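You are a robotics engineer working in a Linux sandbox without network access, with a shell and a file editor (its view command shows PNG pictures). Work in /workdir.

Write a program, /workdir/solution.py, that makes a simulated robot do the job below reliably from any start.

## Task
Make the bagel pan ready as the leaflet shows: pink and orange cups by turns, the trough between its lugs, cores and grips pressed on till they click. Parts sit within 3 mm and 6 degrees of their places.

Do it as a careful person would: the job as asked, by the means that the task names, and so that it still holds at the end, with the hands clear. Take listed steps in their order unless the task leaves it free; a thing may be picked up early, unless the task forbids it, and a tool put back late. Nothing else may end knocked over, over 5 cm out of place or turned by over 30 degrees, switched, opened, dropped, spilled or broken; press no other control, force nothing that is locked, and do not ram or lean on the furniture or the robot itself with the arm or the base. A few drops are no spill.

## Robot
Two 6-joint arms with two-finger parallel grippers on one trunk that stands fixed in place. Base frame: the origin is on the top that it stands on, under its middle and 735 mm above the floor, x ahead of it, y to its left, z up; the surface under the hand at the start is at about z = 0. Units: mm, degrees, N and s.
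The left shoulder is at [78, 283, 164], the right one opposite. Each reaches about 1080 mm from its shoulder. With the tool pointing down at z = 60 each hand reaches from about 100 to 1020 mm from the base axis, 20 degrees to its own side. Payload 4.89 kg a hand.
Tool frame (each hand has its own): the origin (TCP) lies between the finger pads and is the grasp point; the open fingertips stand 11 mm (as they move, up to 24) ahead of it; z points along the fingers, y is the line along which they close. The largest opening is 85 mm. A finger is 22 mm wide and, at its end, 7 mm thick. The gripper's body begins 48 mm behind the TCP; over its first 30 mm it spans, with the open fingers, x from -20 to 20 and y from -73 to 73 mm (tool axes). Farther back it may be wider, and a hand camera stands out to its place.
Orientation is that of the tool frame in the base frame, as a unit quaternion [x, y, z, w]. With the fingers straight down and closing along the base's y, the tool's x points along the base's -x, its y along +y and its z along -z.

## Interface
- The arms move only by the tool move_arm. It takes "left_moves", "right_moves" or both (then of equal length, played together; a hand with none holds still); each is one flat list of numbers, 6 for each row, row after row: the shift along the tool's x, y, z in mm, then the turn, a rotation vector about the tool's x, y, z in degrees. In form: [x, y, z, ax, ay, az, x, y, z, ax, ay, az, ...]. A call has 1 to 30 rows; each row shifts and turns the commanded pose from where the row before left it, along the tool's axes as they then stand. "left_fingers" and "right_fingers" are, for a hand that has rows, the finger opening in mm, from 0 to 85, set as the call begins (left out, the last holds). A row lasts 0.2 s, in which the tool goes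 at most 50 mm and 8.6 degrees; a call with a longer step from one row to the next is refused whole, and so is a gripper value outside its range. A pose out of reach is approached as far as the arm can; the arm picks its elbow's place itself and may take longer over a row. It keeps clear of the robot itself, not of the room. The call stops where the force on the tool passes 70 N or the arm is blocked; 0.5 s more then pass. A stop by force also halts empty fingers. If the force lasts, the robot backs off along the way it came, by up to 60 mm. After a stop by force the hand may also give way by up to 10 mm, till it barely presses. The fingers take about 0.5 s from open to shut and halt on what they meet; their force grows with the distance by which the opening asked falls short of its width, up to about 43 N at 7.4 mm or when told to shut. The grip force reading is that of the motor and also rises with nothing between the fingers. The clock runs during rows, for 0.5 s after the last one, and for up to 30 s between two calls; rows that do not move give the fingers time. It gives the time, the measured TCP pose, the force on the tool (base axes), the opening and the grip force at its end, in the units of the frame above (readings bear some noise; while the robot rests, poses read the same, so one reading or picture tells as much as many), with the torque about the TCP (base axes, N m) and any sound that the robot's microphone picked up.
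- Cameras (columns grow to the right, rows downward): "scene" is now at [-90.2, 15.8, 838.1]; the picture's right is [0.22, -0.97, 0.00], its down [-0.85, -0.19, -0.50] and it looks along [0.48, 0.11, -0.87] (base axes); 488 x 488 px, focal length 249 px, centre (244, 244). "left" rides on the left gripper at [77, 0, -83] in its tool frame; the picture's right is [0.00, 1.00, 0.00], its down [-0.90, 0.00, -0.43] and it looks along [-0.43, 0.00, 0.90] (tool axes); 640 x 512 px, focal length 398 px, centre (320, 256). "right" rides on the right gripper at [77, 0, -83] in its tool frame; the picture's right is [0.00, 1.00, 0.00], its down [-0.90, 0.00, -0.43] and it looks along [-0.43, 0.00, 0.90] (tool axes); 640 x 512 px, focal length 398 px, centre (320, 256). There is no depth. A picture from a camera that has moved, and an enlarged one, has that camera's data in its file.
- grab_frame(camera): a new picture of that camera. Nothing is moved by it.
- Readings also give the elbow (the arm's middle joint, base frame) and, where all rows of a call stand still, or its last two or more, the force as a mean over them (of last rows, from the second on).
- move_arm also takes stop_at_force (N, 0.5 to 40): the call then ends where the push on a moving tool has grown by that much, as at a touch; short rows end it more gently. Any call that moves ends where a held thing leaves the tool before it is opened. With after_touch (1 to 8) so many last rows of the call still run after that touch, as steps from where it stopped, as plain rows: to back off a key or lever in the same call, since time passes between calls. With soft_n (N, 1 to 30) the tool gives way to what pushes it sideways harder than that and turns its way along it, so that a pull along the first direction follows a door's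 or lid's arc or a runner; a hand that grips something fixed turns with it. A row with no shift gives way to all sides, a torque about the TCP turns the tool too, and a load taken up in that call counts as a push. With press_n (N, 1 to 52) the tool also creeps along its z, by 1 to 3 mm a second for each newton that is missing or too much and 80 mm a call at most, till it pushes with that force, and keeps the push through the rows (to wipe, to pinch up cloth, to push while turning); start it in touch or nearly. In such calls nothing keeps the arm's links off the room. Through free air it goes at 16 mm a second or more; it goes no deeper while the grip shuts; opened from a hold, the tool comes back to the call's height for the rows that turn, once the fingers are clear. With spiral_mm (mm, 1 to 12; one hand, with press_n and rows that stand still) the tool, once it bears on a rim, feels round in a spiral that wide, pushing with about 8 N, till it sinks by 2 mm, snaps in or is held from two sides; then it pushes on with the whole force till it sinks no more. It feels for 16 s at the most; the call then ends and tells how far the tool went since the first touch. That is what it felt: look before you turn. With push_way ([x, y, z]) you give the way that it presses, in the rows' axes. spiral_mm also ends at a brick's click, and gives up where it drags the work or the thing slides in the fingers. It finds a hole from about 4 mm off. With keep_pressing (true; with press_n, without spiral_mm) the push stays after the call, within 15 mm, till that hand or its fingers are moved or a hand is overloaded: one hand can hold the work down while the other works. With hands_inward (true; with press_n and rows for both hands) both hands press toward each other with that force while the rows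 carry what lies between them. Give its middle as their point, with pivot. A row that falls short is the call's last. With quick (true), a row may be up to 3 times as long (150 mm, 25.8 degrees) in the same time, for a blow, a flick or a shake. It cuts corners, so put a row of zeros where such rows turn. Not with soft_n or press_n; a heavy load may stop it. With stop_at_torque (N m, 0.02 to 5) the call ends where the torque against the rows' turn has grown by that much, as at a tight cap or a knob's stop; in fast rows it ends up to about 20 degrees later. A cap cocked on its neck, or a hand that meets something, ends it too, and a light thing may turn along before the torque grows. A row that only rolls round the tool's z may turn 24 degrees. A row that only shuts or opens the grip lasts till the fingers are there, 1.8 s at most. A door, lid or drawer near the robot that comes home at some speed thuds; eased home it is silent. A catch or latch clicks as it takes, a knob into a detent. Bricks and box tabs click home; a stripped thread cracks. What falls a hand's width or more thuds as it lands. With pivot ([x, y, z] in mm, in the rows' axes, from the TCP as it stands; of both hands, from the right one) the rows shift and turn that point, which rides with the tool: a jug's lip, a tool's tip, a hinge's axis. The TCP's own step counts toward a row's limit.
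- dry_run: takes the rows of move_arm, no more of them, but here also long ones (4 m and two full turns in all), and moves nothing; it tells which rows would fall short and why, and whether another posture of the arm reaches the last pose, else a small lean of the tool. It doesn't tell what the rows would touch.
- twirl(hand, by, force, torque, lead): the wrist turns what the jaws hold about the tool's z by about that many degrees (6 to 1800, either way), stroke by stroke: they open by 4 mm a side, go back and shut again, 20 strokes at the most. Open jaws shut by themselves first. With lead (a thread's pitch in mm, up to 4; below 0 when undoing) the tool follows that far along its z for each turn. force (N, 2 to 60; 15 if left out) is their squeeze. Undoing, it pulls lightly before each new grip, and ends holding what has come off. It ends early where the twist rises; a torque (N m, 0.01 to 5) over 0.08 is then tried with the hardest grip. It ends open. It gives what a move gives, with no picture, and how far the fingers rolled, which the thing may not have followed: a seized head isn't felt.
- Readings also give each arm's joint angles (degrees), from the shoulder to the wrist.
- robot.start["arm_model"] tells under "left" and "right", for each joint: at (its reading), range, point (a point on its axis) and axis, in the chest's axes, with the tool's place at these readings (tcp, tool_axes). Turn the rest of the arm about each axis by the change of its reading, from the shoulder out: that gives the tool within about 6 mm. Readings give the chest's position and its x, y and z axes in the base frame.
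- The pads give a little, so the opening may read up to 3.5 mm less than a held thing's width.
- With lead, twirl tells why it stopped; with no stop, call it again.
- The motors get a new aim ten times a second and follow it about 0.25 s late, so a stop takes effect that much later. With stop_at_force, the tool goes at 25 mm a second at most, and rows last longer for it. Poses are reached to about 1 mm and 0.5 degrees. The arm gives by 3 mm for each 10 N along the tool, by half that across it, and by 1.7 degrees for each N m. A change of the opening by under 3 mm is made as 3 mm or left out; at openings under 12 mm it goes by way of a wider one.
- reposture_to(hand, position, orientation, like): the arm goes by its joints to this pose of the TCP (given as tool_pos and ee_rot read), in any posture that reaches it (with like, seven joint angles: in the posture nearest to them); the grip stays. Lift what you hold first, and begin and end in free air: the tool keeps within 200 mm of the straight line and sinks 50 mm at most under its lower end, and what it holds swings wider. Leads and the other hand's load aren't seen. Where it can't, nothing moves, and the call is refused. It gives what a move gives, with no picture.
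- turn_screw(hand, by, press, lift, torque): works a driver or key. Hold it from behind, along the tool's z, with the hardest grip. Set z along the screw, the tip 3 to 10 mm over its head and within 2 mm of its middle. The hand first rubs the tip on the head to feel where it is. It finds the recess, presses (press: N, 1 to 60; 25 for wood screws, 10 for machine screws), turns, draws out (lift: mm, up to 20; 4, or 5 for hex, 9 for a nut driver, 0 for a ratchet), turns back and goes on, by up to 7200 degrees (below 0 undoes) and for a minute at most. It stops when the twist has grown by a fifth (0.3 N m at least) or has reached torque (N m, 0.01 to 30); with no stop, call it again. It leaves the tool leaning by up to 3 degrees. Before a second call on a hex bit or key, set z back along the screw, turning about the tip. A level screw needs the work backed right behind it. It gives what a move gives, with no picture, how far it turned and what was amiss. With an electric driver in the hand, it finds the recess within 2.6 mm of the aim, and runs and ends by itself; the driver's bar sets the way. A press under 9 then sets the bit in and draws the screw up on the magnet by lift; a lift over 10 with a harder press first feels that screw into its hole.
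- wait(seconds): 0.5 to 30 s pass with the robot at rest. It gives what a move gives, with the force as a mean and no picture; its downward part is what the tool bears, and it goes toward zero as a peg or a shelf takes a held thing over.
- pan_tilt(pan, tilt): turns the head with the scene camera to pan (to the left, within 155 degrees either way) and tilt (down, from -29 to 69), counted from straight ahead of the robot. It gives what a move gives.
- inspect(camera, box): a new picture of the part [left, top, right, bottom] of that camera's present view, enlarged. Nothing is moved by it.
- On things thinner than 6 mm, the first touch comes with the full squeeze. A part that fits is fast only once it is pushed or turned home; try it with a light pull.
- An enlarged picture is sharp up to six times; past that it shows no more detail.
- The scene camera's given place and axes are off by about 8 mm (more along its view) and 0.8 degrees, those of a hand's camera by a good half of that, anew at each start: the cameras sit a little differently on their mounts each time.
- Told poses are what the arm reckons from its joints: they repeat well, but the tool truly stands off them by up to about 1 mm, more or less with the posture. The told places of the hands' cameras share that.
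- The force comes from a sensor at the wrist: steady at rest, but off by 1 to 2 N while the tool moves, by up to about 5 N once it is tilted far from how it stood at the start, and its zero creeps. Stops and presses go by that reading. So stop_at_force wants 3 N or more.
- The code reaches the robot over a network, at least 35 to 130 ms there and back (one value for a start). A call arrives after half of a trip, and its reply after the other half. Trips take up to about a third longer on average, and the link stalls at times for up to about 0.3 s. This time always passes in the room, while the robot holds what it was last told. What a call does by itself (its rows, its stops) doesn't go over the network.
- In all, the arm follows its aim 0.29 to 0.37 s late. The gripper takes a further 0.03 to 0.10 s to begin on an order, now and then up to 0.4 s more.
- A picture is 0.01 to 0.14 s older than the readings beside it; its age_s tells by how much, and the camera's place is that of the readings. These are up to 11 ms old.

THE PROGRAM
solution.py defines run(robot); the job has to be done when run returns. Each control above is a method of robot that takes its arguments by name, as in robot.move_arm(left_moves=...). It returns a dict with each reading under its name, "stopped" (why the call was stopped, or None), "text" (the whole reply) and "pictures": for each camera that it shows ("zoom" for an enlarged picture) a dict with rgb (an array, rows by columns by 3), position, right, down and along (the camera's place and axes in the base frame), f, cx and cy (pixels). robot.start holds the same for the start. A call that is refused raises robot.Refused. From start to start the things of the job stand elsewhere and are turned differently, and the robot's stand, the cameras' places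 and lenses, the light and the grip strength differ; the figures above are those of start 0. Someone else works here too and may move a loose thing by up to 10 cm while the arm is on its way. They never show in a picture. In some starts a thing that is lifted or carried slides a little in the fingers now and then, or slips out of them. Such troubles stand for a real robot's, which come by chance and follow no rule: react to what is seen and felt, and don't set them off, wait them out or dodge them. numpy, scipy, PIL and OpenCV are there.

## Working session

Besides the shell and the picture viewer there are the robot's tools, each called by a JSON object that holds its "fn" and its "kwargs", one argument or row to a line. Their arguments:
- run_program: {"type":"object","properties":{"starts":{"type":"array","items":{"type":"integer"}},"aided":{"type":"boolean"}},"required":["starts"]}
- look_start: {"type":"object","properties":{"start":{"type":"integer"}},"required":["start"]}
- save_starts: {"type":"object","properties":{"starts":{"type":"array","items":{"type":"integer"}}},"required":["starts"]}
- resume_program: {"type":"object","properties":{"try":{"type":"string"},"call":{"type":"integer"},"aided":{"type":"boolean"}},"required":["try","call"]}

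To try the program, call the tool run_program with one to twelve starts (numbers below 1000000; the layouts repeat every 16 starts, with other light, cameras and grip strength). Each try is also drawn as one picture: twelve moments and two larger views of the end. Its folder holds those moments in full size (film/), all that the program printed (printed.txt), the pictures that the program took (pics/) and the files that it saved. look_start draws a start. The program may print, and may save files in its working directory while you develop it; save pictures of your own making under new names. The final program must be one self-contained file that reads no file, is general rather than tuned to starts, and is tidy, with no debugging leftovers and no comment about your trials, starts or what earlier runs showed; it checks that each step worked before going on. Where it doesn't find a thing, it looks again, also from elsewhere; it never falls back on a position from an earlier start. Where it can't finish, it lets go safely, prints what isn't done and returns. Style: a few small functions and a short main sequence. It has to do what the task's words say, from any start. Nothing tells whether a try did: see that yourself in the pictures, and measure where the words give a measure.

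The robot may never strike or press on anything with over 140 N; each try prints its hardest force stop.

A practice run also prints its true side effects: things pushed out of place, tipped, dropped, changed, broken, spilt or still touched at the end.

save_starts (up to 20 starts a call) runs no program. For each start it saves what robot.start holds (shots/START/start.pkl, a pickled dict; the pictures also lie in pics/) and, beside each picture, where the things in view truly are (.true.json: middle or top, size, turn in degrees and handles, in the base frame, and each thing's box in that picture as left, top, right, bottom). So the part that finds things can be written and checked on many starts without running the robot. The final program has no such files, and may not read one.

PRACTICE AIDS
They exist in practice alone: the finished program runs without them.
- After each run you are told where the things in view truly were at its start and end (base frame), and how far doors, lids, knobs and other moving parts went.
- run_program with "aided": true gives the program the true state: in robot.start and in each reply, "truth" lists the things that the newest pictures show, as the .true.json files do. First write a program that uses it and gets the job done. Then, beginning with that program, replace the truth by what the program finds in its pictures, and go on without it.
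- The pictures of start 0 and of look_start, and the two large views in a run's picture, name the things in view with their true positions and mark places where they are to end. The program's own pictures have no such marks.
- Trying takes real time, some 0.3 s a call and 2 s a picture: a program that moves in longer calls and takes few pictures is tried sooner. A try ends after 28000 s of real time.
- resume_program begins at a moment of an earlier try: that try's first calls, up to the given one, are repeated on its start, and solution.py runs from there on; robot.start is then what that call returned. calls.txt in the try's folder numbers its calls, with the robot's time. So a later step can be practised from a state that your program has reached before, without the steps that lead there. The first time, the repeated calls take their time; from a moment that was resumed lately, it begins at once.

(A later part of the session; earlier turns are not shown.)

```bash
cd /workdir && cat src/b_plan.py src/d_arms.py
```

```text
# ---------------------------------------------------------------- planning

YAWS = wrap(np.arange(0.0, 360, 15))
PITCHES = (0, 10, -10, 20, -20, 30, -30, 40, 50)
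CAMERA, SIGHT = np.array([77, 0, -83]), np.array([-0.31, 0, 0.95])  # in the tool's frame
TURNING_PITCHES = (-35, 55, -40, 50, -30, 60)


def line(start, end, step=45.0, turn=7.5):
    """Poses from start to end, evenly spaced."""
    change = end - start
    count = max(np.linalg.norm(change[:3]) / step, np.linalg.norm(change[3:]) / turn, 1)
    return np.linspace(start, end, int(np.ceil(count)) + 1)


def routes(scene, hand, start, goal, balls):
    """Ways from start to goal that stay clear of everything, the short ones first."""
    least = min(0, clearance(scene, hand, np.array([start, goal]), balls).min()) - 1

    def free(a, b):
        return clearance(scene, hand, line(a, b, 15, 6), balls).min() >= least

    if free(start, goal):
        yield [goal]
    chance = np.random.default_rng(0)
    spread = chance.normal(size=(600, 5)) * [90, 90, 70, 35, 15] * chance.uniform(0.2, 1.6, (600, 1))
    spread[:, 2] = abs(spread[:, 2])
    vias = start + chance.uniform(0, 1, (600, 5)) * (goal - start) + spread
    vias = vias[(clearance(scene, hand, vias, balls) > 3) & (abs(vias[:, 4]) < 60)]
    leaving, arriving = [], []
    for via in vias[np.argsort(length(start, vias) + length(vias, goal))][:200]:
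        leaves, arrives = free(start, via), free(via, goal)
        if leaves and arrives:
            yield [via, goal]
        elif leaves:
            leaving.append(via)
            yield from ([via, b, goal] for b in arriving[:6] if free(via, b))
        elif arrives:
            arriving.append(via)
            yield from ([a, via, goal] for a in leaving[:6] if free(a, via))


@dataclass(eq=False)
class Grasp:
    hand: str
    thing: Thing
    pose: np.ndarray
    width: float
    cost: float = 0.0
    refused: bool = False  # by the robot, as out of reach

    @property
    def middle(self):
        """The thing's middle in the tool's frame."""
        return (self.thing.pose[:3] - self.pose[:3]) @ tool_axes(self.pose)

    @property
    def above(self):
        return raised(self.pose, CARRY)

    def outline(self, pose):
        """The thing's outline when the tool has this pose."""
        held = (placed(self.thing.kind.outline, self.thing.pose) - self.pose[:3]) @ tool_axes(self.pose)
        return held @ tool_axes(pose).T + pose[:3]

    def balls(self):
        """The hand with the thing in it."""
        radius = min(self.thing.kind.half)
        grid = np.stack(np.meshgrid([-1, 1], [-1, 0, 1], [-1, 1]), -1).reshape(-1, 3)
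        inner = np.unique(grid * (np.array(self.thing.kind.half) - radius), axis=0)
        centres = (placed(inner, self.thing.pose) - self.pose[:3]) @ tool_axes(self.pose)
        return np.vstack([hand_balls(self.width), np.column_stack([centres, np.full(len(centres), radius)])])


@dataclass(eq=False)
class Transfer:
    """One pick and place: onto a seat, or else onto the table."""
    grasp: Grasp
    release: np.ndarray  # of the tool
    target: np.ndarray  # of the thing
    seat: tuple
    cost: float

    @property
    def hover(self):
        return raised(self.release, CARRY - (self.seat[2] if self.seat else 0))


def cramped(thing):
    """Whether a thing lies so near the foot of an arm that closed fingers are kept from going there."""
    return block_gaps(np.array([[*thing.pose[:3], 0]]), FEET) < 22


def wide(thing, width):
    """Opening with which the fingers come down on a thing; wide open, they stand back and astride the foot."""
    return 85 if cramped(thing) else width + 11


def loosened(width):
    """Opening with which the fingers leave a thing."""
    return width + 7


def grasp_pose(thing, yaw, pitch, width, short, floor):
    """Where the tool takes a thing, with the fingers above floor; leaning, it takes it so far short of its middle."""
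    pose, base = np.array([*thing.pose[:3], yaw, pitch]), thing.pose[2] - thing.half[2]
    point = tool_axes(pose)[:, 2]
    lowest = max(base + 3, floor) - 9 * point[2] + 11 * abs(np.sin(np.radians(pitch)))
    pose[2] = max(base + thing.kind.hold * (thing.pose[4] != 90), lowest)
    pose[:2] += short * np.sign(pitch) * np.array([np.cos(np.radians(yaw)), np.sin(np.radians(yaw))])
    pose[:3] += point * (9 - fingertip(width))
    return pose


def landing_costs(scene, hand, poses, openings, rise, blocks):
    """How ill each pose suits for coming down on it from rise above; infinite where it will not do."""
    balls = hand_balls(*np.linspace(*openings, 2 + int(openings[0] - openings[1]) // 20))
    room = clearance(scene, hand, poses, hand_balls(openings[0]), 0)
    costs, good = np.full(len(poses), np.inf), room > 0
    if good.any():
        low = poses[good]
        near = block_gaps(in_base(balls, low), blocks)
        above = np.min([clearance(scene, hand, raised(low, rise * part), hand_balls(openings[0]), -50)
                        for part in (0, 0.5, 1)], 0)
        costs[good] = np.where((near > 0) & (above > 0), 4 * np.maximum(10 - near, 0) + np.maximum(25 - above, 0)
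                               + 4 * np.maximum(6 - above, 0), np.inf)
    return costs


def grasps(scene, hand, thing, turning):
    """All the ways in which a hand can take a thing, or those that can also turn it up by a quarter."""
    x, y, _ = thing.half
    if turning:
        ways = [(180 * (pitch < 0), pitch, 2 * y) for pitch in TURNING_PITCHES]
    elif x == y:
        ways = [(yaw - thing.pose[3], pitch, 2 * y) for yaw in YAWS for pitch in PITCHES]
    else:
        ways = [(turn, pitch, 2 * (x if turn % 180 else y)) for turn in (0, 90, 180, 270) for pitch in PITCHES]
    found = []
    for shy, floor in [(0, 0), (6, 0), (11, RIM_TOP + 2)][:1 if turning else 2 + scene.over_pan(thing.pose, 20)]:
        for width in {w for *_, w in ways if w < 70}:
            poses = unwound(hand, np.array([
                grasp_pose(thing, thing.pose[3] + turn, pitch, width,
                           max(17.5 - x, 0) if turning else shy * (abs(pitch) >= 30), floor)
                for turn, pitch, w in ways if w == width]))
            costs = landing_costs(scene, hand, poses, (wide(thing, width), width), CARRY, scene.low_blocks([thing]))
            costs += (0 if turning else abs(poses[:, 4]) + 10 * (poses[:, 4] < 0)) + 15 * (width > 2 * min(x, y))
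            costs += 0.05 * abs(poses[:, 3]) + 40 * (thing.pose[1] * SIDE[hand] < -100) + shy + 5 * floor
            costs += sum(60 * (length(poses, pose) < 25) for pose in scene.failed)
            found += [Grasp(hand, thing, pose, width, cost) for pose, cost in zip(poses, costs) if cost < np.inf]
        if any(grasp.cost < 60 for grasp in found):
            break
    return sorted(found, key=lambda grasp: grasp.cost)


def release_poses(grasp, target, yaws):
    """The tool's poses at which a grasped thing is at the target, with each of these yaws."""
    pitch = grasp.pose[4] - (grasp.thing.pose[4] - target[4]) * np.sign(grasp.pose[4])
    poses = np.array([[0, 0, 0, grasp.pose[3] + yaw - grasp.thing.pose[3], pitch] for yaw in yaws])
    poses[:, :3] = target[:3] - tool_axes(poses) @ grasp.middle
    return unwound(grasp.hand, poses)


def transfer(scene, grasp, target, yaws, seat=None):
    """The best way to bring a grasped thing to a target with one of these yaws, or None."""
    thing, hand, poses = grasp.thing, grasp.hand, release_poses(grasp, target, yaws)
    around = [t for t in scene.things if t is thing or seat and t.seat and t.seat[:2] == seat[:2]]
    costs = landing_costs(scene, hand, poses, (loosened(grasp.width), grasp.width), CARRY - (seat[2] if seat else 0),
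                          scene.low_blocks(around))
    costs += 0.05 * abs(poses[:, 3]) + 0.05 * abs(poses[:, 3] - grasp.pose[3])
    best = np.argmin(costs)
    if costs[best] < np.inf:
        return Transfer(grasp, poses[best], np.array([*target[:3], yaws[best], target[4]]), seat,
                        grasp.cost + costs[best])
    return None


def varied(options, count):
    """The first few grasps, with no more than two of a sort."""
    sorts, kept = [], []
    for grasp in options:
        sort = (grasp.pose[4], grasp.width)
        if sorts.count(sort) < 2:
            sorts.append(sort)
            kept.append(grasp)
    return kept[:count]


def onto_seat(scene, grasp, seat):
    target = scene.seat_pose(grasp.thing.kind, seat)
    return transfer(scene, grasp, target, YAWS if grasp.thing.kind.round else target[3] + np.array([0, 180]), seat)


def free_spots(scene, hand, thing):
    """Places on the table with room all round, in easy reach of the hand, the nearest first."""
    spots = np.array([[x, y * SIDE[hand], 10, max(thing.kind.half)]
                      for x in range(170, 620, 25) for y in range(-100, 520, 25)], float)
    room = block_gaps(spots[:, None], scene.low_blocks([thing]))
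    far = block_gaps(spots[:, None], scene.tall_blocks() + FEET + scene.low_blocks()[:1])
    reach = np.hypot(spots[:, 0] - 60, spots[:, 1] - 420 * SIDE[hand])
    costs = (np.linalg.norm(spots[:, :2] - thing.pose[:2], axis=1) + 8 * np.maximum(45 - room, 0)
             + 2 * np.maximum(290 - reach, 0) + 2 * np.maximum(100 - far, 0))
    kept = []
    for spot in spots[np.argsort(costs)][(np.minimum(room, far) > 20)[np.argsort(costs)], :2]:
        if all(np.linalg.norm(spot - other) > 60 for other in kept):
            kept.append(spot)
    return kept[:6]


def onto_table(scene, grasp, spot, pitch):
    target = np.array([*spot, grasp.thing.kind.half[0 if pitch == 90 else 2], 0, pitch])
    move = transfer(scene, grasp, target, YAWS)
    return move and replace(move, cost=move.cost + 0.1 * np.linalg.norm(spot - grasp.thing.pose[:2]))


def direct_transfers(scene, thing, seat):
    """Transfers that put a thing on its seat, or else turn it a quarter toward upright, the best first."""
    moves = []
    for hand in sorted(SIDE, key=lambda h: -SIDE[h] * thing.pose[1]):
        if moves and min(move.cost for move in moves) < 60:
            break
        options = grasps(scene, hand, thing, thing.pose[4] > 0)
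        if thing.pose[4] == 0:
            moves += filter(None, (onto_seat(scene, grasp, seat) for grasp in varied(options, 12)))
        elif options:
            moves += filter(None, (onto_table(scene, grasp, spot, thing.pose[4] - 90)
                                   for spot in free_spots(scene, hand, thing) for grasp in options[:4]))
    return sorted(moves, key=lambda move: move.cost)


def sure_transfers(scene, thing, seat):
    """Direct transfers in which leaning fingers neither tip a soft thing nor turn one so near the pan that it could
    fall on it."""
    def risky(move):
        if move.seat:
            return thing.kind.gives and abs(move.grasp.pose[4]) > 30
        return any(scene.over_pan(point, 50) for point in np.linspace(thing.pose, move.target, 4)[1:])
    return [move for move in direct_transfers(scene, thing, seat) if not risky(move)]


def shifts(scene, thing, seat):
    """Transfers that put a thing down elsewhere, where a sure transfer can take it."""
    for hand in sorted(SIDE, key=lambda h: -SIDE[h] * thing.pose[1]):
        options = varied(grasps(scene, hand, thing, False), 10)
        for spot in free_spots(scene, hand, thing) if options else []:
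            target = np.array([*spot, thing.half[2], 0, thing.pose[4]])
            for yaw in (0, 45, -45, 90, -90, 135, -135, 180):
                moves = (transfer(scene, grasp, target, [yaw]) for grasp in [g for g in options if not g.refused][:3])
                if move := next(filter(None, moves), None):
                    after = replace(thing, pose=move.target)
                    if sure_transfers(replace(scene, things=[after if t is thing else t for t in scene.things]),
                                      after, seat):
                        yield move


def clearings(scene, thing):
    """Transfers that put a thing down on any free place, the best first."""
    moves = [onto_table(scene, grasp, spot, thing.pose[4]) for hand in SIDE
             for spot in free_spots(scene, hand, thing)[:2] for grasp in varied(grasps(scene, hand, thing, False), 4)]
    return sorted(filter(None, moves), key=lambda move: move.cost)


def making_room(scene, thing, _):
    """Transfers that take a loose neighbour away from a thing."""
    for other in scene.things:
        if other is not thing and not other.seat and block_gaps(np.array([[*other.pose[:3], max(other.half[:2])]]),
                                                                [thing.block()]) < 18:
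            yield from clearings(scene, other)[:3]


def viewpoints(scene, hand, point, distance, yaws=YAWS, pitches=(25, 10, 40, 0)):
    """Tool poses from which the hand's camera has this point in view above the fingers, the best first."""
    poses = np.array([[0, 0, 0, yaw, pitch] for yaw in yaws for pitch in pitches], float)
    liking = np.array([0.1 * abs(wrap(yaw - yaws[0])) + 5 * rank for yaw in yaws for rank in range(len(pitches))])
    poses[:, :3] = point - tool_axes(poses) @ (CAMERA + distance * SIGHT)
    poses = unwound(hand, poses)
    room = clearance(scene, hand, poses, hand_balls(85))
    return [poses[i] for i in np.argsort(liking + np.maximum(20 - room, 0)) if room[i] > 0]


# ---------------------------------------------------------------- moving

STILL = [0.0] * 6


class Arms:
    """Moves the hands and keeps track of the poses that they were told."""

    def __init__(self, robot, scene):
        self.robot, self.scene, self.reading = robot, scene, robot.start
        self.clicks = 0
        self.told = {hand: self.measured(hand) for hand in SIDE}
        self.mounts = {hand: told_mount(robot.start["pictures"][hand], self.told[hand][0]) for hand in SIDE}

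    def measured(self, hand):
        return (np.array(self.reading[hand + "_tool_pos"], float),
                Rotation.from_quat(self.reading[hand + "_ee_rot"]).as_matrix())

    def pose(self, hand):
        position, tool = self.told[hand]
        yaw, pitch = np.degrees(np.arctan2([-tool[0, 1], tool[2, 0]], [tool[1, 1], -tool[2, 2]]))
        return unwound(hand, np.array([*position, yaw, pitch]))

    def opening(self, hand):
        return self.reading[hand + "_gripper_width"]

    def holds(self, hand):
        return self.opening(hand) > 8 and self.reading[hand + "_gripper_force"] > 1.5

    def rows(self, hand, poses):
        (position, tool), rows = self.told[hand], []
        for pose in poses:
            turn = Rotation.from_matrix(tool.T @ tool_axes(pose)).as_rotvec(degrees=True)
            rows.append([*map(float, (pose[:3] - position) @ tool), *map(float, turn)])
            position, tool = pose[:3], tool_axes(pose)
        return rows

    def path(self, hand, waypoints, step, turn):
        corners = [self.pose(hand), *waypoints]
        return np.vstack([line(a, b, step, turn)[1:] for a, b in zip(corners, corners[1:])])

    def can_follow(self, hand, waypoints):
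        """Asks the robot whether the arm gets through these waypoints."""
        path = next(p for p in (self.path(hand, waypoints, 50 * k, 15 * k) for k in (1, 1.5, 2, 3, 6)) if len(p) <= 30)
        try:
            return "fall short" not in self.robot.dry_run(**{hand + "_moves": sum(self.rows(hand, path), [])})["text"]
        except self.robot.Refused:
            return False

    def play(self, hand, rows, fingers=None, **options):
        if fingers is not None:
            options[hand + "_fingers"] = float(fingers)
        try:
            self.reading = self.robot.move_arm(**{hand + "_moves": sum(rows, [])}, **options)
        except self.robot.Refused as refusal:
            raise Trouble(f"a move was refused: {refusal}") from refusal
        self.clicks += any(sound in self.reading["text"].partition("heard")[2] for sound in ("snap", "click"))
        return self.reading["stopped"]

    def follow(self, hand, waypoints, fingers=None, step=40.0, **options):
        """Goes through the waypoints; tells why it stopped short, if it did."""
        path = self.path(hand, waypoints, step, 7.5)
        rows = self.rows(hand, path) + [STILL]
        for first in range(0, len(rows), 30):
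            if self.play(hand, rows[first:first + 30], fingers, **options):
                self.told[hand] = self.measured(hand)
                return self.reading["stopped"]
        position, tool = self.measured(hand)
        miss = position - path[-1, :3]
        twist = Rotation.from_matrix(tool_axes(path[-1]).T @ tool).as_rotvec()
        trust = 1.0 if np.linalg.norm(miss) > 2 or np.linalg.norm(twist) > 0.02 else 0.3
        self.told[hand] = (path[-1, :3] + trust * miss,
                           tool_axes(path[-1]) @ Rotation.from_rotvec(trust * twist).as_matrix())
        return "the arm fell short" if np.linalg.norm(miss) > 8 else None

    def go(self, hand, waypoints, fingers=None, **options):
        """Goes through the waypoints; if the arm meets something, it backs off and shuns that pose."""
        path = np.vstack([self.pose(hand), self.path(hand, waypoints, 20, 7.5)])
        stopped = self.follow(hand, waypoints, fingers, **options)
        if stopped and "left the tool" not in stopped:
            self.scene.blocked.append((hand, self.pose(hand)))
            self.follow(hand, path[np.argmin(length(path, self.pose(hand)))::-1][:5], step=20.0)
        if stopped:
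            raise Trouble(stopped)

    def lower(self, hand, pose, force, step=3.0):
        """Feels its way to a pose; tells whether it met something first."""
        return bool(self.follow(hand, [pose], step=step, stop_at_force=force))

    def set_fingers(self, hand, opening):
        for _ in range(3):
            before = self.opening(hand)
            self.play(hand, [STILL] * 3, opening)
            if abs(self.opening(hand) - opening) < 1.5 or abs(self.opening(hand) - before) < 1:
                break

    def lift(self, hand, height):
        self.follow(hand, [raised(self.pose(hand), max(height - self.pose(hand)[2], 0))], step=20.0)

    def find_route(self, hand, goal, balls, then=()):
        """A clear way to the goal that the arm can follow, and on through the waypoints then; or None."""
        other = OTHER[hand]
        if length(self.pose(other), PARKED[other]) > 20:
            self.go(other, self.first_route(other, PARKED[other], hand_balls(85)) or [PARKED[other]], 85)
        return self.first_route(hand, goal, balls, then)

    def first_route(self, hand, goal, balls, then=()):
        for _, route in zip(range(4), routes(self.scene, hand, self.pose(hand), goal, balls)):
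            if self.can_follow(hand, [*route, *then]):
                return route
        return None

    def travel(self, hand, goals, grasp=None):
        """Takes the hand, open or with a grasp, to the first of these poses that it can; tells whether it did."""
        for goal in goals[:4]:
            route = self.find_route(hand, goal, grasp.balls() if grasp else hand_balls(85))
            if route:
                self.go(hand, route, None if grasp else 85)
                return True
        return False

    def look(self, hand, grasp=None):
        """A picture from a hand's camera, without the robot, the leaflet and what the hand holds."""
        shot = self.robot.grab_frame(camera=hand)["pictures"][hand]
        screens = [all_balls(h, self.pose(h), self.opening(h)) for h in (hand, OTHER[hand])]
        picture = Picture(shot, self.measured(hand)[0], self.mounts[hand], np.vstack([*screens, POLE]))
        if self.scene.leaflet is not None:
            picture.screen(leaflet_outline(self.scene.leaflet), 12)
        if grasp:
            picture.screen(grasp.outline(self.pose(hand)), 5)
        return picture
```

```bash
cd /workdir && cat src/c_vision.py; cat dev/proxy.py dev/summ.sh dev/lg.sh
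```

```text
# ---------------------------------------------------------------- seeing

TRUNK = (lathe((48, 0), (48, 42)), np.vstack([ring(86, 26, 3, z) for z in (85, 110)]),
         *(lathe((75, 0), (75, 12), (60, 90)) + [*foot[:2], 0] for foot in FEET))


def camera_axes(shot):
    return np.array([shot["right"], shot["down"], shot["along"]], float).T


def told_mount(shot, tool_position):
    """A camera's place on its hand as the robot tells it: a shift from the TCP and a turn, in its own axes."""
    return np.array([*((shot["position"] - tool_position) @ camera_axes(shot)), 0, 0, 0])


def values_at(image, pixels, beyond):
    size = np.array(image.shape[::-1])
    columns, rows = np.moveaxis(np.clip(np.round(pixels), 0, size - 1).astype(int), -1, 0)
    return np.where(((pixels > 0) & (pixels < size - 1)).all(-1), image[rows, columns], beyond)


class Picture:
    """What a hand's camera saw, with the hue of each pixel."""

    def __init__(self, shot, tool_position, mount, screens):
        self.shot, self.tool_position, self.screens = shot, tool_position, screens
        self.centre = np.array([shot["cx"], shot["cy"]]) - 0.5
        self.remount(mount)
        rgb = shot["rgb"].astype(np.float32)
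        smooth = np.log(cv2.GaussianBlur(rgb, (0, 0), 1.0) + 4)
        chroma = smooth[..., ::2] - smooth[..., 1:2]
        screened = self.behind(screens)
        wooden = (abs(chroma - [0.16, -0.33]) < [0.13, 0.2]).all(-1) & ~screened
        wood = np.median(chroma[wooden], 0) if wooden.mean() > 0.01 else np.array([0.16, -0.26])
        self.hues = np.argmin([((chroma - np.float32(wood) - hue) ** 2).sum(-1) for hue in HUES], 0).astype(np.uint8)
        self.hues[screened] = SCREENED
        self.paleness = (chroma - np.float32(wood)) @ np.float32([-1, 1])
        self.brightness = smooth[..., 1] - np.median(smooth[wooden if wooden.any() else ~screened, 1])
        for points in TRUNK:
            self.screen(points, 4)
        self.rgb = rgb * np.exp(np.insert([0.16, -0.26] - wood, 1, 0)).astype(np.float32)

    def remount(self, mount):
        self.eye = self.tool_position + camera_axes(self.shot) @ mount[:3]
        self.turn = camera_axes(self.shot) @ Rotation.from_rotvec(mount[3:], degrees=True).as_matrix()

    def project(self, points):
        seen = (points - self.eye) @ self.turn
        return self.centre + self.shot["f"] * seen[..., :2] / np.maximum(seen[..., 2:], 1)

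    def rays(self, pixels):
        slopes = (pixels - self.centre) / self.shot["f"]
        rays = np.concatenate([slopes, np.ones_like(slopes[..., :1])], -1) @ self.turn.T
        return rays / np.linalg.norm(rays, axis=-1, keepdims=True)

    def on_level(self, pixels, z):
        rays = self.rays(pixels)
        return self.eye + rays * (z - self.eye[2]) / np.minimum(rays[..., 2:], -0.01)

    def scale(self, point):
        """Pixels to a millimetre at this point."""
        return self.shot["f"] / max((point[:3] - self.eye) @ self.turn[:, 2], 1)

    def behind(self, balls):
        """The pixels that these balls cover."""
        rows, columns = self.shot["rgb"].shape[:2]
        rays = self.rays(np.stack(np.meshgrid(np.arange(1.5, columns, 4), np.arange(1.5, rows, 4)), -1))
        centres, radii = balls[:, :3] - self.eye, 1.1 * balls[:, 3] + 1
        distances = np.linalg.norm(centres, axis=1)
        apart = distances > radii + 25
        covered = (rays @ centres[apart].T > np.sqrt(distances[apart] ** 2 - radii[apart] ** 2)).any(-1)
        return cv2.resize(covered.astype(np.uint8), (columns, rows), interpolation=cv2.INTER_NEAREST) > 0

    def silhouette(self, points, margin=0.0):
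        """The pixels within so many mm of the hull of these points."""
        mask, ahead = np.zeros(self.hues.shape, np.uint8), points[(points - self.eye) @ self.turn[:, 2] > 15]
        if len(ahead):
            hull = cv2.convexHull(np.round(self.project(ahead)).astype(np.int32))
            cv2.fillConvexPoly(mask, hull, 1)
            cv2.polylines(mask, [hull], True, 1, int(np.clip(2 * margin * self.scale(ahead.mean(0)), 1, 60)))
        return mask > 0

    def screen(self, points, margin):
        """Leaves what these points enclose out of all further looking."""
        self.hues[self.silhouette(points, margin)] = SCREENED

    def hues_at(self, pixels):
        return values_at(self.hues, pixels, SCREENED)

    def colours_at(self, pixels):
        return cv2.remap(self.rgb, pixels.astype(np.float32), None, cv2.INTER_LINEAR, borderMode=cv2.BORDER_REPLICATE)


class Edges:
    """The edges that a picture shows within reach (in mm) of the outline of some points."""

    def __init__(self, picture, hue, points, reach):
        self.picture = picture
        pixels = picture.project(points)
        starts = cv2.convexHull(pixels.astype(np.float32), returnPoints=False).ravel()
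        ends = np.roll(starts, -1)
        sides = pixels[ends] - pixels[starts]
        lengths = np.linalg.norm(sides, axis=1) + 1e-9
        marks = np.append(0, np.cumsum(np.minimum(lengths, 800)))
        along = np.interp(np.arange(0.5, marks[-1], np.clip(marks[-1] / 80, 2, 7)), marks, np.arange(len(marks)))
        side, unit = along.astype(int), np.eye(len(points))
        blend = unit[starts[side]] * (1 - along % 1)[:, None] + unit[ends[side]] * (along % 1)[:, None]
        normals, places = (sides[:, ::-1] * [1, -1] / lengths[:, None])[side], picture.project(blend @ points)
        reach = np.clip(reach * picture.scale(points.mean(0)), 2, 40)
        steps = np.arange(-reach - 2, reach + 2.1, 0.5)
        lines = places[:, None] + steps[:, None] * normals[:, None]
        colours, hues = picture.colours_at(lines), picture.hues_at(lines)
        fall = -2 * gaussian_filter1d(colours @ CONTRASTS[hue], 2, order=1, mode="nearest")
        fall /= colours.mean((1, 2))[:, None] + 10
        peaks = fall * (fall > np.roll(fall, 1, 1)) * (fall > np.roll(fall, -1, 1))
        best = 4 + np.argmax((peaks * (1 - 0.5 * (steps / reach) ** 2))[:, 4:-4], 1)
        before, peak, after = (fall[np.arange(len(best)), best + k] for k in (-1, 0, 1))
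        offsets = steps[best] + 0.25 * (after - before) / (abs(2 * peak - before - after) + 1e-9)
        self.open = (hues <= (GREY if hue == GREY else TEAL)).all(1) & (picture.rays(places)[:, 2] < -0.45)
        found = self.open & (peak > np.maximum(0.015, np.maximum(before, after)))
        self.blend, self.normals = blend[found], normals[found]
        self.places = places[found] + offsets[found, None] * self.normals

    def misses(self, points):
        return ((self.picture.project(self.blend @ points) - self.places) * self.normals).sum(1)


def fit(pictures, hue, shape, spread, reaches, swell=0.8):
    """The change, of about this spread, that lays the outline of shape(change) on the pictures' edges, which blur
    may have swollen a little; then how much of the outline is in view, and how much of that lies on an edge."""
    spread = np.append(spread, swell)
    change, unit = np.zeros(len(spread)), np.eye(len(spread))
    for reach in reaches:
        edges = [Edges(picture, hue, shape(change), reach) for picture in pictures]

        def misses(tried):
            points = shape(tried)
            return np.concatenate([e.misses(points) + tried[-1] for e in edges])
        now, step = misses(change), np.zeros(len(spread))
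        slopes = np.column_stack([100 * (misses(change + 0.01 * row) - now) for row in unit])
        for width in (8, 4, 2, 1.4, 1, 0.7, 0.7):
            weighted = slopes.T / (1 + ((now + slopes @ step) / width) ** 2)
            step = -np.linalg.solve(weighted @ slopes + unit / spread ** 2, weighted @ now + change / spread ** 2)
        change = change + step
        change[-1] = np.clip(change[-1], -1.3, 1.6)
    in_view = np.concatenate([e.open for e in edges])
    on_edges = np.exp(-0.5 * misses(change) ** 2).sum() / max(in_view.sum(), 1)
    return change[:-1], in_view.mean(), on_edges


def slid(pose, change):
    """A pose after a shift over the table and a turn."""
    return pose + np.array([change[0], change[1], 0, change[2], 0])


def search(pictures, masks, inside, outside, grid):
    """The level pose in a grid of x, y and yaw that best has the points inside on the masks, and wood outside."""
    best, points = None, np.vstack([inside, outside])
    weights = np.repeat([1, -1], [len(inside), len(outside)]) / len(points)
    votes = [np.float32(mask) - (picture.hues == WOOD) for picture, mask in zip(pictures, masks)]
    for _ in range(3):
        poses = np.insert(np.stack(np.meshgrid(*grid), -1).reshape(-1, 3), [2, 3], 0, 1)
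        scores = np.zeros(len(poses))
        for part in np.array_split(np.arange(len(poses)), len(poses) // 3000 + 1):
            spots = points @ axes(poses[part]).transpose(0, 2, 1) + poses[part, None, :3]
            scores[part] = sum(values_at(vote, p.project(spots), 0) @ weights for p, vote in zip(pictures, votes))
        best = poses[scores.argmax()]
        grid = [value + np.linspace(-1, 1, 7) * (steps[1] - steps[0]) for value, steps in zip(best[[0, 1, 3]], grid)]
    return best, scores.max()


def leaflet_outline(pose):
    depth, width, height = LEAFLET
    return placed([[depth * x, y, height * (1 - abs(x))] for x in np.linspace(-1, 1, 21)
                   for y in np.linspace(-width, width, 15)], pose)


def find_leaflet(pictures):
    depth, width, height = LEAFLET
    face = [[depth * (z / height - 1), y, z] for z in (5, 15, 40) for y in np.linspace(4 - width, width - 4, 7)]
    face += [[depth * (z / height - 1), side * (width - 4), z] for z in (10, 20, 30, 50) for side in (1, -1)]
    table = [[-depth - gap, y, 0] for gap in (5, 15) for y in np.linspace(-width, width, 7)]
    table += [[x - depth, side * (width + gap), 0] for x in (4, 12, 20) for gap in (6, 18, 40) for side in (1, -1)]
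    paper = [np.isin(picture.hues, [CREAM, GREY]) & (picture.brightness > 0.15) for picture in pictures]
    pose, score = search(pictures, paper, face, table,
                         [np.arange(380.0, 800, 14), np.arange(-350.0, 350, 20), np.arange(-24.0, 25, 4)])
    return pose if score > 0.5 else None


def find_pan(pictures):
    inside = np.vstack([ring(95, 136, 60, 8, 3), ring(97, 138, 18, 8, 2), ring(100, 141, 45, 8, 2)])
    outside = np.vstack([ring(114, 155, 70, 8, 3), ring(112, 153, 25, 8, 2), ring(108, 149, 50, 8, 2)])
    pose, score = search(pictures, [np.isin(picture.hues, [GREY, ROSE, RUST]) for picture in pictures], inside, outside,
                         [np.arange(110.0, 640, 16), np.arange(-400.0, 400, 16), np.arange(-90.0, 90, 7.5)])
    return pose if score > 0.3 else None


def fit_pan(picture, pose, spread, reaches):
    change, in_view, on_edges = fit([picture], GREY, lambda c: placed(PAN_OUTLINE, slid(pose, c)),
                                    spread * np.array([1, 1, 0.4]), reaches, 0.01)
    return slid(pose, change), in_view, on_edges


def calibrate(pictures, mount, pan):
    """A camera's true mount and the pan's pose, from several views of the pan, and how well these agree."""
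    def shape(change):
        for picture in pictures:
            picture.remount(mount + change[3:9])
        return placed(PAN_OUTLINE, raised(slid(pan, change), change[9]))
    change, _, on_edges = fit(pictures, GREY, shape, (5, 5, 1, 2, 2, 6, 0.4, 0.4, 0.4, 0.2), (14, 9, 5, 2, 2), 0.01)
    return mount + change[3:9], slid(pan, change), on_edges


def guesses(picture, scene, kind, evidence, blob):
    """Rough poses of a thing that would cover much of a blob and little else, the likeliest first."""
    left, top, width, height = cv2.boundingRect(blob.astype(np.uint8))
    middle = np.array([left + width / 2, top + height / 2])
    ground = PAN_FLOOR * scene.over_pan(picture.on_level(middle, 15))
    zoom = min(1, 0.8 / picture.scale(picture.on_level(middle, 15)))
    margin = int(max(kind.half) * picture.scale(picture.on_level(middle, 15))) + 2
    window = np.pad(evidence, margin)[top:top + height + 2 * margin, left:left + width + 2 * margin]
    window = cv2.resize(window, None, fx=zoom, fy=zoom, interpolation=cv2.INTER_AREA)
    found = []
    for pitch in kind.pitches:
        z = ground + kind.half[0 if pitch == 90 else 2]
        for yaw in [0] if kind.round and pitch != 90 else np.arange(-90, 90, 10):
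            pose = np.array([*picture.on_level(middle, z), yaw, pitch])
            corners = zoom * (picture.project(placed(kind.outline, pose)) - middle)
            anchor = np.ceil(abs(corners).max(0)).astype(int)
            kernel = np.zeros(2 * anchor[::-1] + 1, np.float32)
            cv2.fillConvexPoly(kernel, cv2.convexHull(np.round(16 * (corners + anchor)).astype(np.int32)), 1, shift=4)
            _, score, _, place = cv2.minMaxLoc(cv2.filter2D(window, -1, kernel, borderType=cv2.BORDER_CONSTANT))
            pose[:3] = picture.on_level((np.array(place) + 0.5) / zoom - 0.5 + [left - margin, top - margin], z)
            found.append((score, pose))
    found.sort(key=lambda guess: -guess[0])
    best = [next(pose for _, pose in found if pose[4] == pitch) for pitch in kind.pitches]
    return best + [pose + [0, 0, 0, 180, 0] for pose in best if pose[4] == 90]


def slot_evidence(picture, pose):
    """Above 0 if a grip at this pose shows its dark slot, below 0 if it should but does not."""
    facing = -axes(pose)[:, 2] @ (picture.eye - pose[:3]) / np.linalg.norm(picture.eye - pose[:3])
    lines = placed([[[x, y, -13] for y in np.linspace(-20, 20, 9)] for x in np.linspace(-5, 5, 21)], pose)
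    across = np.median(picture.colours_at(picture.project(lines))[..., 1], 1)
    darkest = 4 + np.argmin(across[4:-4])
    depth = min(across[:darkest].max(), across[darkest:].max()) / (across[darkest] + 1)
    return np.clip(4 * (depth - 1.2), -1, 1) * np.clip(facing - 0.15, 0, 0.3)


def share(picture, kind, pose, hues):
    """How much of a thing's silhouette has one of these hues."""
    points = placed(kind.outline, pose)
    return np.isin(picture.hues_at(picture.project((points + np.roll(points, 7, 0) + pose[:3]) / 3)), hues).mean()


def refine(picture, kind, pose, least_in_view=0.55):
    """The pose nearby at which a resting thing fits the picture best, and how well, from 0 to 1."""
    hue = SHINY if kind is TROUGH and pose[2] > kind.half[2] + 2 else kind.hue
    change, in_view, on_edges = fit([picture], hue, lambda c: placed(kind.outline, slid(pose, c)),
                                    (8, 8, 15), (6, 3, 1.5))
    pose = slid(pose, change)
    hues = picture.hues[picture.silhouette(placed(kind.outline, pose))]
    own = np.isin(hues, [kind.hue, CREAM] if kind is TROUGH else kind.hue).sum() / max((hues != SCREENED).sum(), 1)
    return pose, (in_view > least_in_view) * on_edges * min(1.0, own / 0.6)


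def evidence_of(picture, scene, kind):
    """Above 0 where the picture may show a loose thing of this kind, below 0 where it shows the table."""
    evidence = np.float32(picture.hues == kind.hue) - (picture.hues == WOOD)
    if kind is TROUGH:
        evidence[picture.hues == CREAM] = 0.5
        evidence[picture.silhouette(placed(ring(104, 148, 18, 10), scene.pan), 3)] = 0
        floor = picture.silhouette(placed(ring(94, 135, 18, 10), scene.pan)) & (picture.hues != SCREENED)
        shine = floor & (picture.brightness > np.median(picture.brightness[floor] if floor.any() else 0) + 0.5)
        evidence[cv2.morphologyEx(np.uint8(shine), cv2.MORPH_CLOSE, np.ones((25, 25))) > 0] = 1
    if kind is CORE:
        paleness = cv2.GaussianBlur(picture.paleness * (picture.hues <= CREAM), (0, 0), 1.5)
        glare = cv2.morphologyEx(paleness, cv2.MORPH_TOPHAT, np.ones((91, 91))) < 0.1
        evidence[(evidence > 0) & glare] = -1
    for thing in scene.things:
        if thing.seat and thing.kind is kind or thing.kind is TROUGH and kind is CORE:
            evidence[picture.silhouette(placed(thing.kind.outline, thing.pose), 3)] = 0
    return evidence


def best_fit(picture, scene, kind, evidence, blob):
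    """The pose that explains a blob best and how well it fits; in doubt, the pose in which it was last seen."""
    known = [t.pose for t in scene.loose(kind) if (blob & picture.silhouette(placed(kind.outline, t.pose))).any()]
    rough = guesses(picture, scene, kind, evidence * (blob | (evidence < 0)), blob)
    fits = ([(*refine(picture, kind, pose), 0.06) for pose in known]
            + [(*refine(picture, kind, pose, 0.8), -2e-4 * pose[4]) for pose in rough])
    return max(fits, key=lambda f: f[1] + f[2] + (slot_evidence(picture, f[0]) if kind is GRIP and f[1] else 0))[:2]


def patches(picture, kind, evidence):
    """Blobs of evidence that are fit in size and place, each with the area in pixels that one thing has there."""
    count, blobs, stats, middles = cv2.connectedComponentsWithStats(
        cv2.morphologyEx(np.uint8(evidence > 0), cv2.MORPH_OPEN, np.ones((4, 4))))
    for number in range(1, count):
        spot = picture.on_level(middles[number], 15)
        usual = 4 * kind.half[0] * kind.half[1] * picture.scale(spot) ** 2
        if 0.4 * usual < stats[number, 4] < 10 * usual and -90 < spot[0] < 750 and abs(spot[1]) < 650:
            yield blobs == number, usual


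def sightings(picture, scene, kind):
    """Poses of the loose things of a kind that a picture shows."""
    evidence = evidence_of(picture, scene, kind)
    for blob, usual in patches(picture, kind, evidence):
        while blob.sum() > 0.4 * usual:
            pose, quality = best_fit(picture, scene, kind, evidence, blob)
            covered = picture.silhouette(placed(kind.outline, pose), 2)
            if quality < 0.3 or (blob & covered).sum() < 0.3 * usual:
                break
            blob &= ~covered
            if quality > 0.6:
                yield pose


def stray(picture, scene, kind):
    """A thing that lies askew: the patch of its colour nearest to where it went missing that nothing else explains."""
    evidence, poses = evidence_of(picture, scene, kind), []
    for thing in scene.loose(kind):
        evidence[picture.silhouette(placed(kind.outline, thing.pose), 4)] = 0
    for blob, _ in patches(picture, kind, evidence):
        pose, _ = best_fit(picture, scene, kind, evidence, blob)
        poses.append(np.array([*picture.on_level(np.argwhere(blob).mean(0)[::-1], pose[2] + 3), *pose[3:]]))
    pose = min(poses, key=lambda p: np.linalg.norm(p[:2] - scene.last_seen[kind][:2]), default=None)
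    return None if pose is None else Thing(kind, pose)


def track_things(scene, picture):
    """Brings the loose things up to date with a picture, and returns those that it shows."""
    seen = []
    for kind in filter(scene.open_seats, KINDS):
        unseen = scene.loose(kind)
        for pose in list(sightings(picture, scene, kind)):
            thing = min(unseen, key=lambda t: np.linalg.norm(t.pose[:2] - pose[:2]), default=None)
            if thing and np.linalg.norm(thing.pose[:2] - pose[:2]) < 1.7 * kind.half[0]:
                unseen.remove(thing)
            else:
                thing = Thing(kind, pose)
                scene.things.append(thing)
            close = picture.scale(pose) > picture.shot["f"] / 200
            if close or not thing.close:
                thing.pose, thing.close = pose, close
            seen.append(thing)
        for thing in unseen:
            if share(picture, kind, thing.pose, [WOOD]) > 0.7:
                scene.forget(thing)
    return seen


def track_pan(scene, picture):
    """Tells whether a picture from close above shows the pan about where it was, and follows it if it shows much."""
    pose, in_view, on_edges = fit_pan(picture, scene.pan, 0.2, (5, 2, 1.5))
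    seen = in_view > 0.04 and on_edges > (0.62 if in_view > 0.2 else 0.45) and length(pose, scene.pan) < 5
    if seen and in_view > 0.2:
        scene.move_pan(pose)
    return seen


def refind_pan(scene, picture):
    """Searches a picture for the pan; tells whether it shows enough of it to be sure."""
    fits = [fit_pan(picture, rough, 5, (14, 9, 5, 2, 1.5))
            for rough in (scene.pan, find_pan([picture])) if rough is not None]
    pose, in_view, on_edges = max(fits, key=lambda f: f[2])
    sure = in_view > 0.5 and on_edges > 0.65
    if sure:
        scene.move_pan(pose)
    return sure


def is_seated(picture, thing):
    """Whether a picture shows a thing on its seat; it is given the benefit of the doubt if it is hidden."""
    pose, quality = refine(picture, thing.kind, thing.pose, 0)
    return (quality > 0.5 and np.linalg.norm(pose[:2] - thing.pose[:2]) < 3
            or share(picture, thing.kind, thing.pose, [SCREENED]) > 0.5)

import pickle as _pk, time as _time
from PIL import Image as _Im
np.set_printoptions(suppress=True, precision=2, linewidth=200)
_LOG = open('log.txt', 'w')
def log(*a): print(*a, file=_LOG, flush=True)
class _Proxy:
    def __init__(s, robot): s._r = robot; s.start = robot.start; s.Refused = robot.Refused; s.n = 0; s.truth = robot.start.get('truth'); s.last = robot.start
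    def __getattr__(s, name):
        f = getattr(s._r, name)
        def call(**kw):
            s.n += 1
            try: r = f(**kw)
            except Exception as e: log(s.n, name, 'EXC', e); raise
            if r.get('truth') is not None and r.get('pictures'): s.truth = r['truth']
            if name == 'dry_run':
                if 'every row' not in r['text']: log(s.n, 'dry', r['text'][:260].replace('\n', ' | '))
            elif name == 'move_arm':
                s.last = r
                h = 'left' if 'left_moves' in kw else 'right'
                ex = [l[:150] for l in r['text'].split('\n') if l and not l.startswith(('left_', 'right_', 'chest', 'head', 'time_s', 'left joints', 'right joints', 'truth'))]
                log(s.n, f"t{r['time_s']} {h} n{len(kw[h + '_moves']) // 6}", {k: v for k, v in kw.items() if 'moves' not in k}, r[h + '_tool_pos'], 'F', r[h + '_contact_force'], 'w', r[h + '_gripper_width'], r[h + '_gripper_force'], *ex)
            return r
        return call
_look = Arms.look
def _look2(self, hand, grasp=None):
    p = _look(self, hand, grasp); r = self.robot
    _Im.fromarray(p.shot['rgb']).save(f'p{r.n:03d}.png')
    _pk.dump(dict(shot={k: v for k, v in p.shot.items() if k != 'rgb'}, hand=hand, measured=self.measured(hand), mount=self.mounts[hand], screens=p.screens, truth=r.truth,
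                  poses={h: self.pose(h) for h in SIDE}, opening=self.opening(hand), pan=self.scene.pan, leaflet=self.scene.leaflet,
                  things=[(t.kind.name, t.pose, t.seat) for t in self.scene.things]), open(f'p{r.n:03d}.pkl', 'wb'))
    t = min(r.truth, key=lambda t: np.linalg.norm(np.array(t['centre']) - self.measured(hand)[0])) if r.truth else None
    log(r.n, 'look', hand, self.pose(hand), *([t['name'], t['centre'], 'yaw', t['yaw'], 'tilt', t.get('tilt'), 'rel', (np.array(t['centre']) - self.measured(hand)[0]) @ self.measured(hand)[1]] if t else []))
    return p
Arms.look = _look2
_approach = approach
def approach(arms, moves):
    move = _approach(arms, moves)
    if move: log('MOVE', move.grasp.thing.kind.name, move.grasp.hand, move.grasp.thing.pose, move.grasp.pose, '->', move.target, move.release, move.seat, round(move.cost))
    return move
_insert = insert
def insert(arms, move, nudge):
    r = _insert(arms, move, nudge); log('insert', move.grasp.thing.kind.name, nudge, arms.pose(move.grasp.hand) - move.release, r); return r
def _tinit(self, *a): Exception.__init__(self, *a); log('TROUBLE', *a)
Trouble.__init__ = _tinit
_refind = refind_pan
def refind_pan(scene, picture):
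    r = _refind(scene, picture); log('refind', scene.pan, r); return r
_seated = is_seated
def is_seated(picture, thing):
    pose, quality = refine(picture, thing.kind, thing.pose, 0)
    log('seated', thing.kind.name, pose - thing.pose, round(quality, 2), round(share(picture, thing.kind, thing.pose, [SCREENED]), 2))
    return _seated(picture, thing)
_fit_all = fit_all
def fit_all(arms):
    log('THINGS', [(t.kind.name, t.pose) for t in arms.scene.things]); _fit_all(arms)
_run = run
def run(robot):
    t = _time.time(); _run(_Proxy(robot)); log('real', round(_time.time() - t), 'cpu', round(_time.process_time()))
#!/bin/bash
# usage: summ.sh RUN
for d in /workdir/runs/$1_start*; do python3 - $d <<'PY'
import sys,re
d=sys.argv[1]; out=''
for l in open(d+'/log.txt'):
    if l.startswith('MOVE'): out+=' | '+l.split()[1][0]+l.split(' [')[0].split()[-1][0].upper()+('' if 'None' not in l else '*')
    elif l.startswith('insert'): out+=' %.0f'%float(re.findall(r'\[(.*?)\]',l)[0].split()[2])
    elif l.startswith('touch'): out+=' t%.0f'%float(re.findall(r'\[(.*?)\]',l)[0].split()[2])
    elif l.startswith('TROUBLE '): out+=' {'+l[8:60].strip()+'}'
    elif 'heard' in l: out+=' '+re.findall(r'heard: (\w+)',l)[0].replace('snap','!')
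    elif l.startswith('DROPPED'): out+=' DROP'
    elif l.startswith('real'): out+=' '+l.strip()
    if 'left the tool' in l and l[0].isdigit(): out+=' LOST@'+l.split()[0]
print(d.split('/')[-1],out)
PY
done
#!/bin/bash
# lg.sh RUN_START FROM TO
awk -v a=$2 -v b=$3 '$1 ~ /^[0-9]+$/ {n=$1} n>=a && n<=b' /workdir/runs/$1/log.txt | sed -E "s/ +/ /g; s/\[ /[/g; s/np.float64//g; s/; the commanded pose.*//; s/the force on the tool changed by as much as was asked/touch/; s/\((left|right) hand\)//; s/'(left|right)_fingers'/f/; s/'stop_at_force'/stop/" | cut -c1-${4:-170}
```

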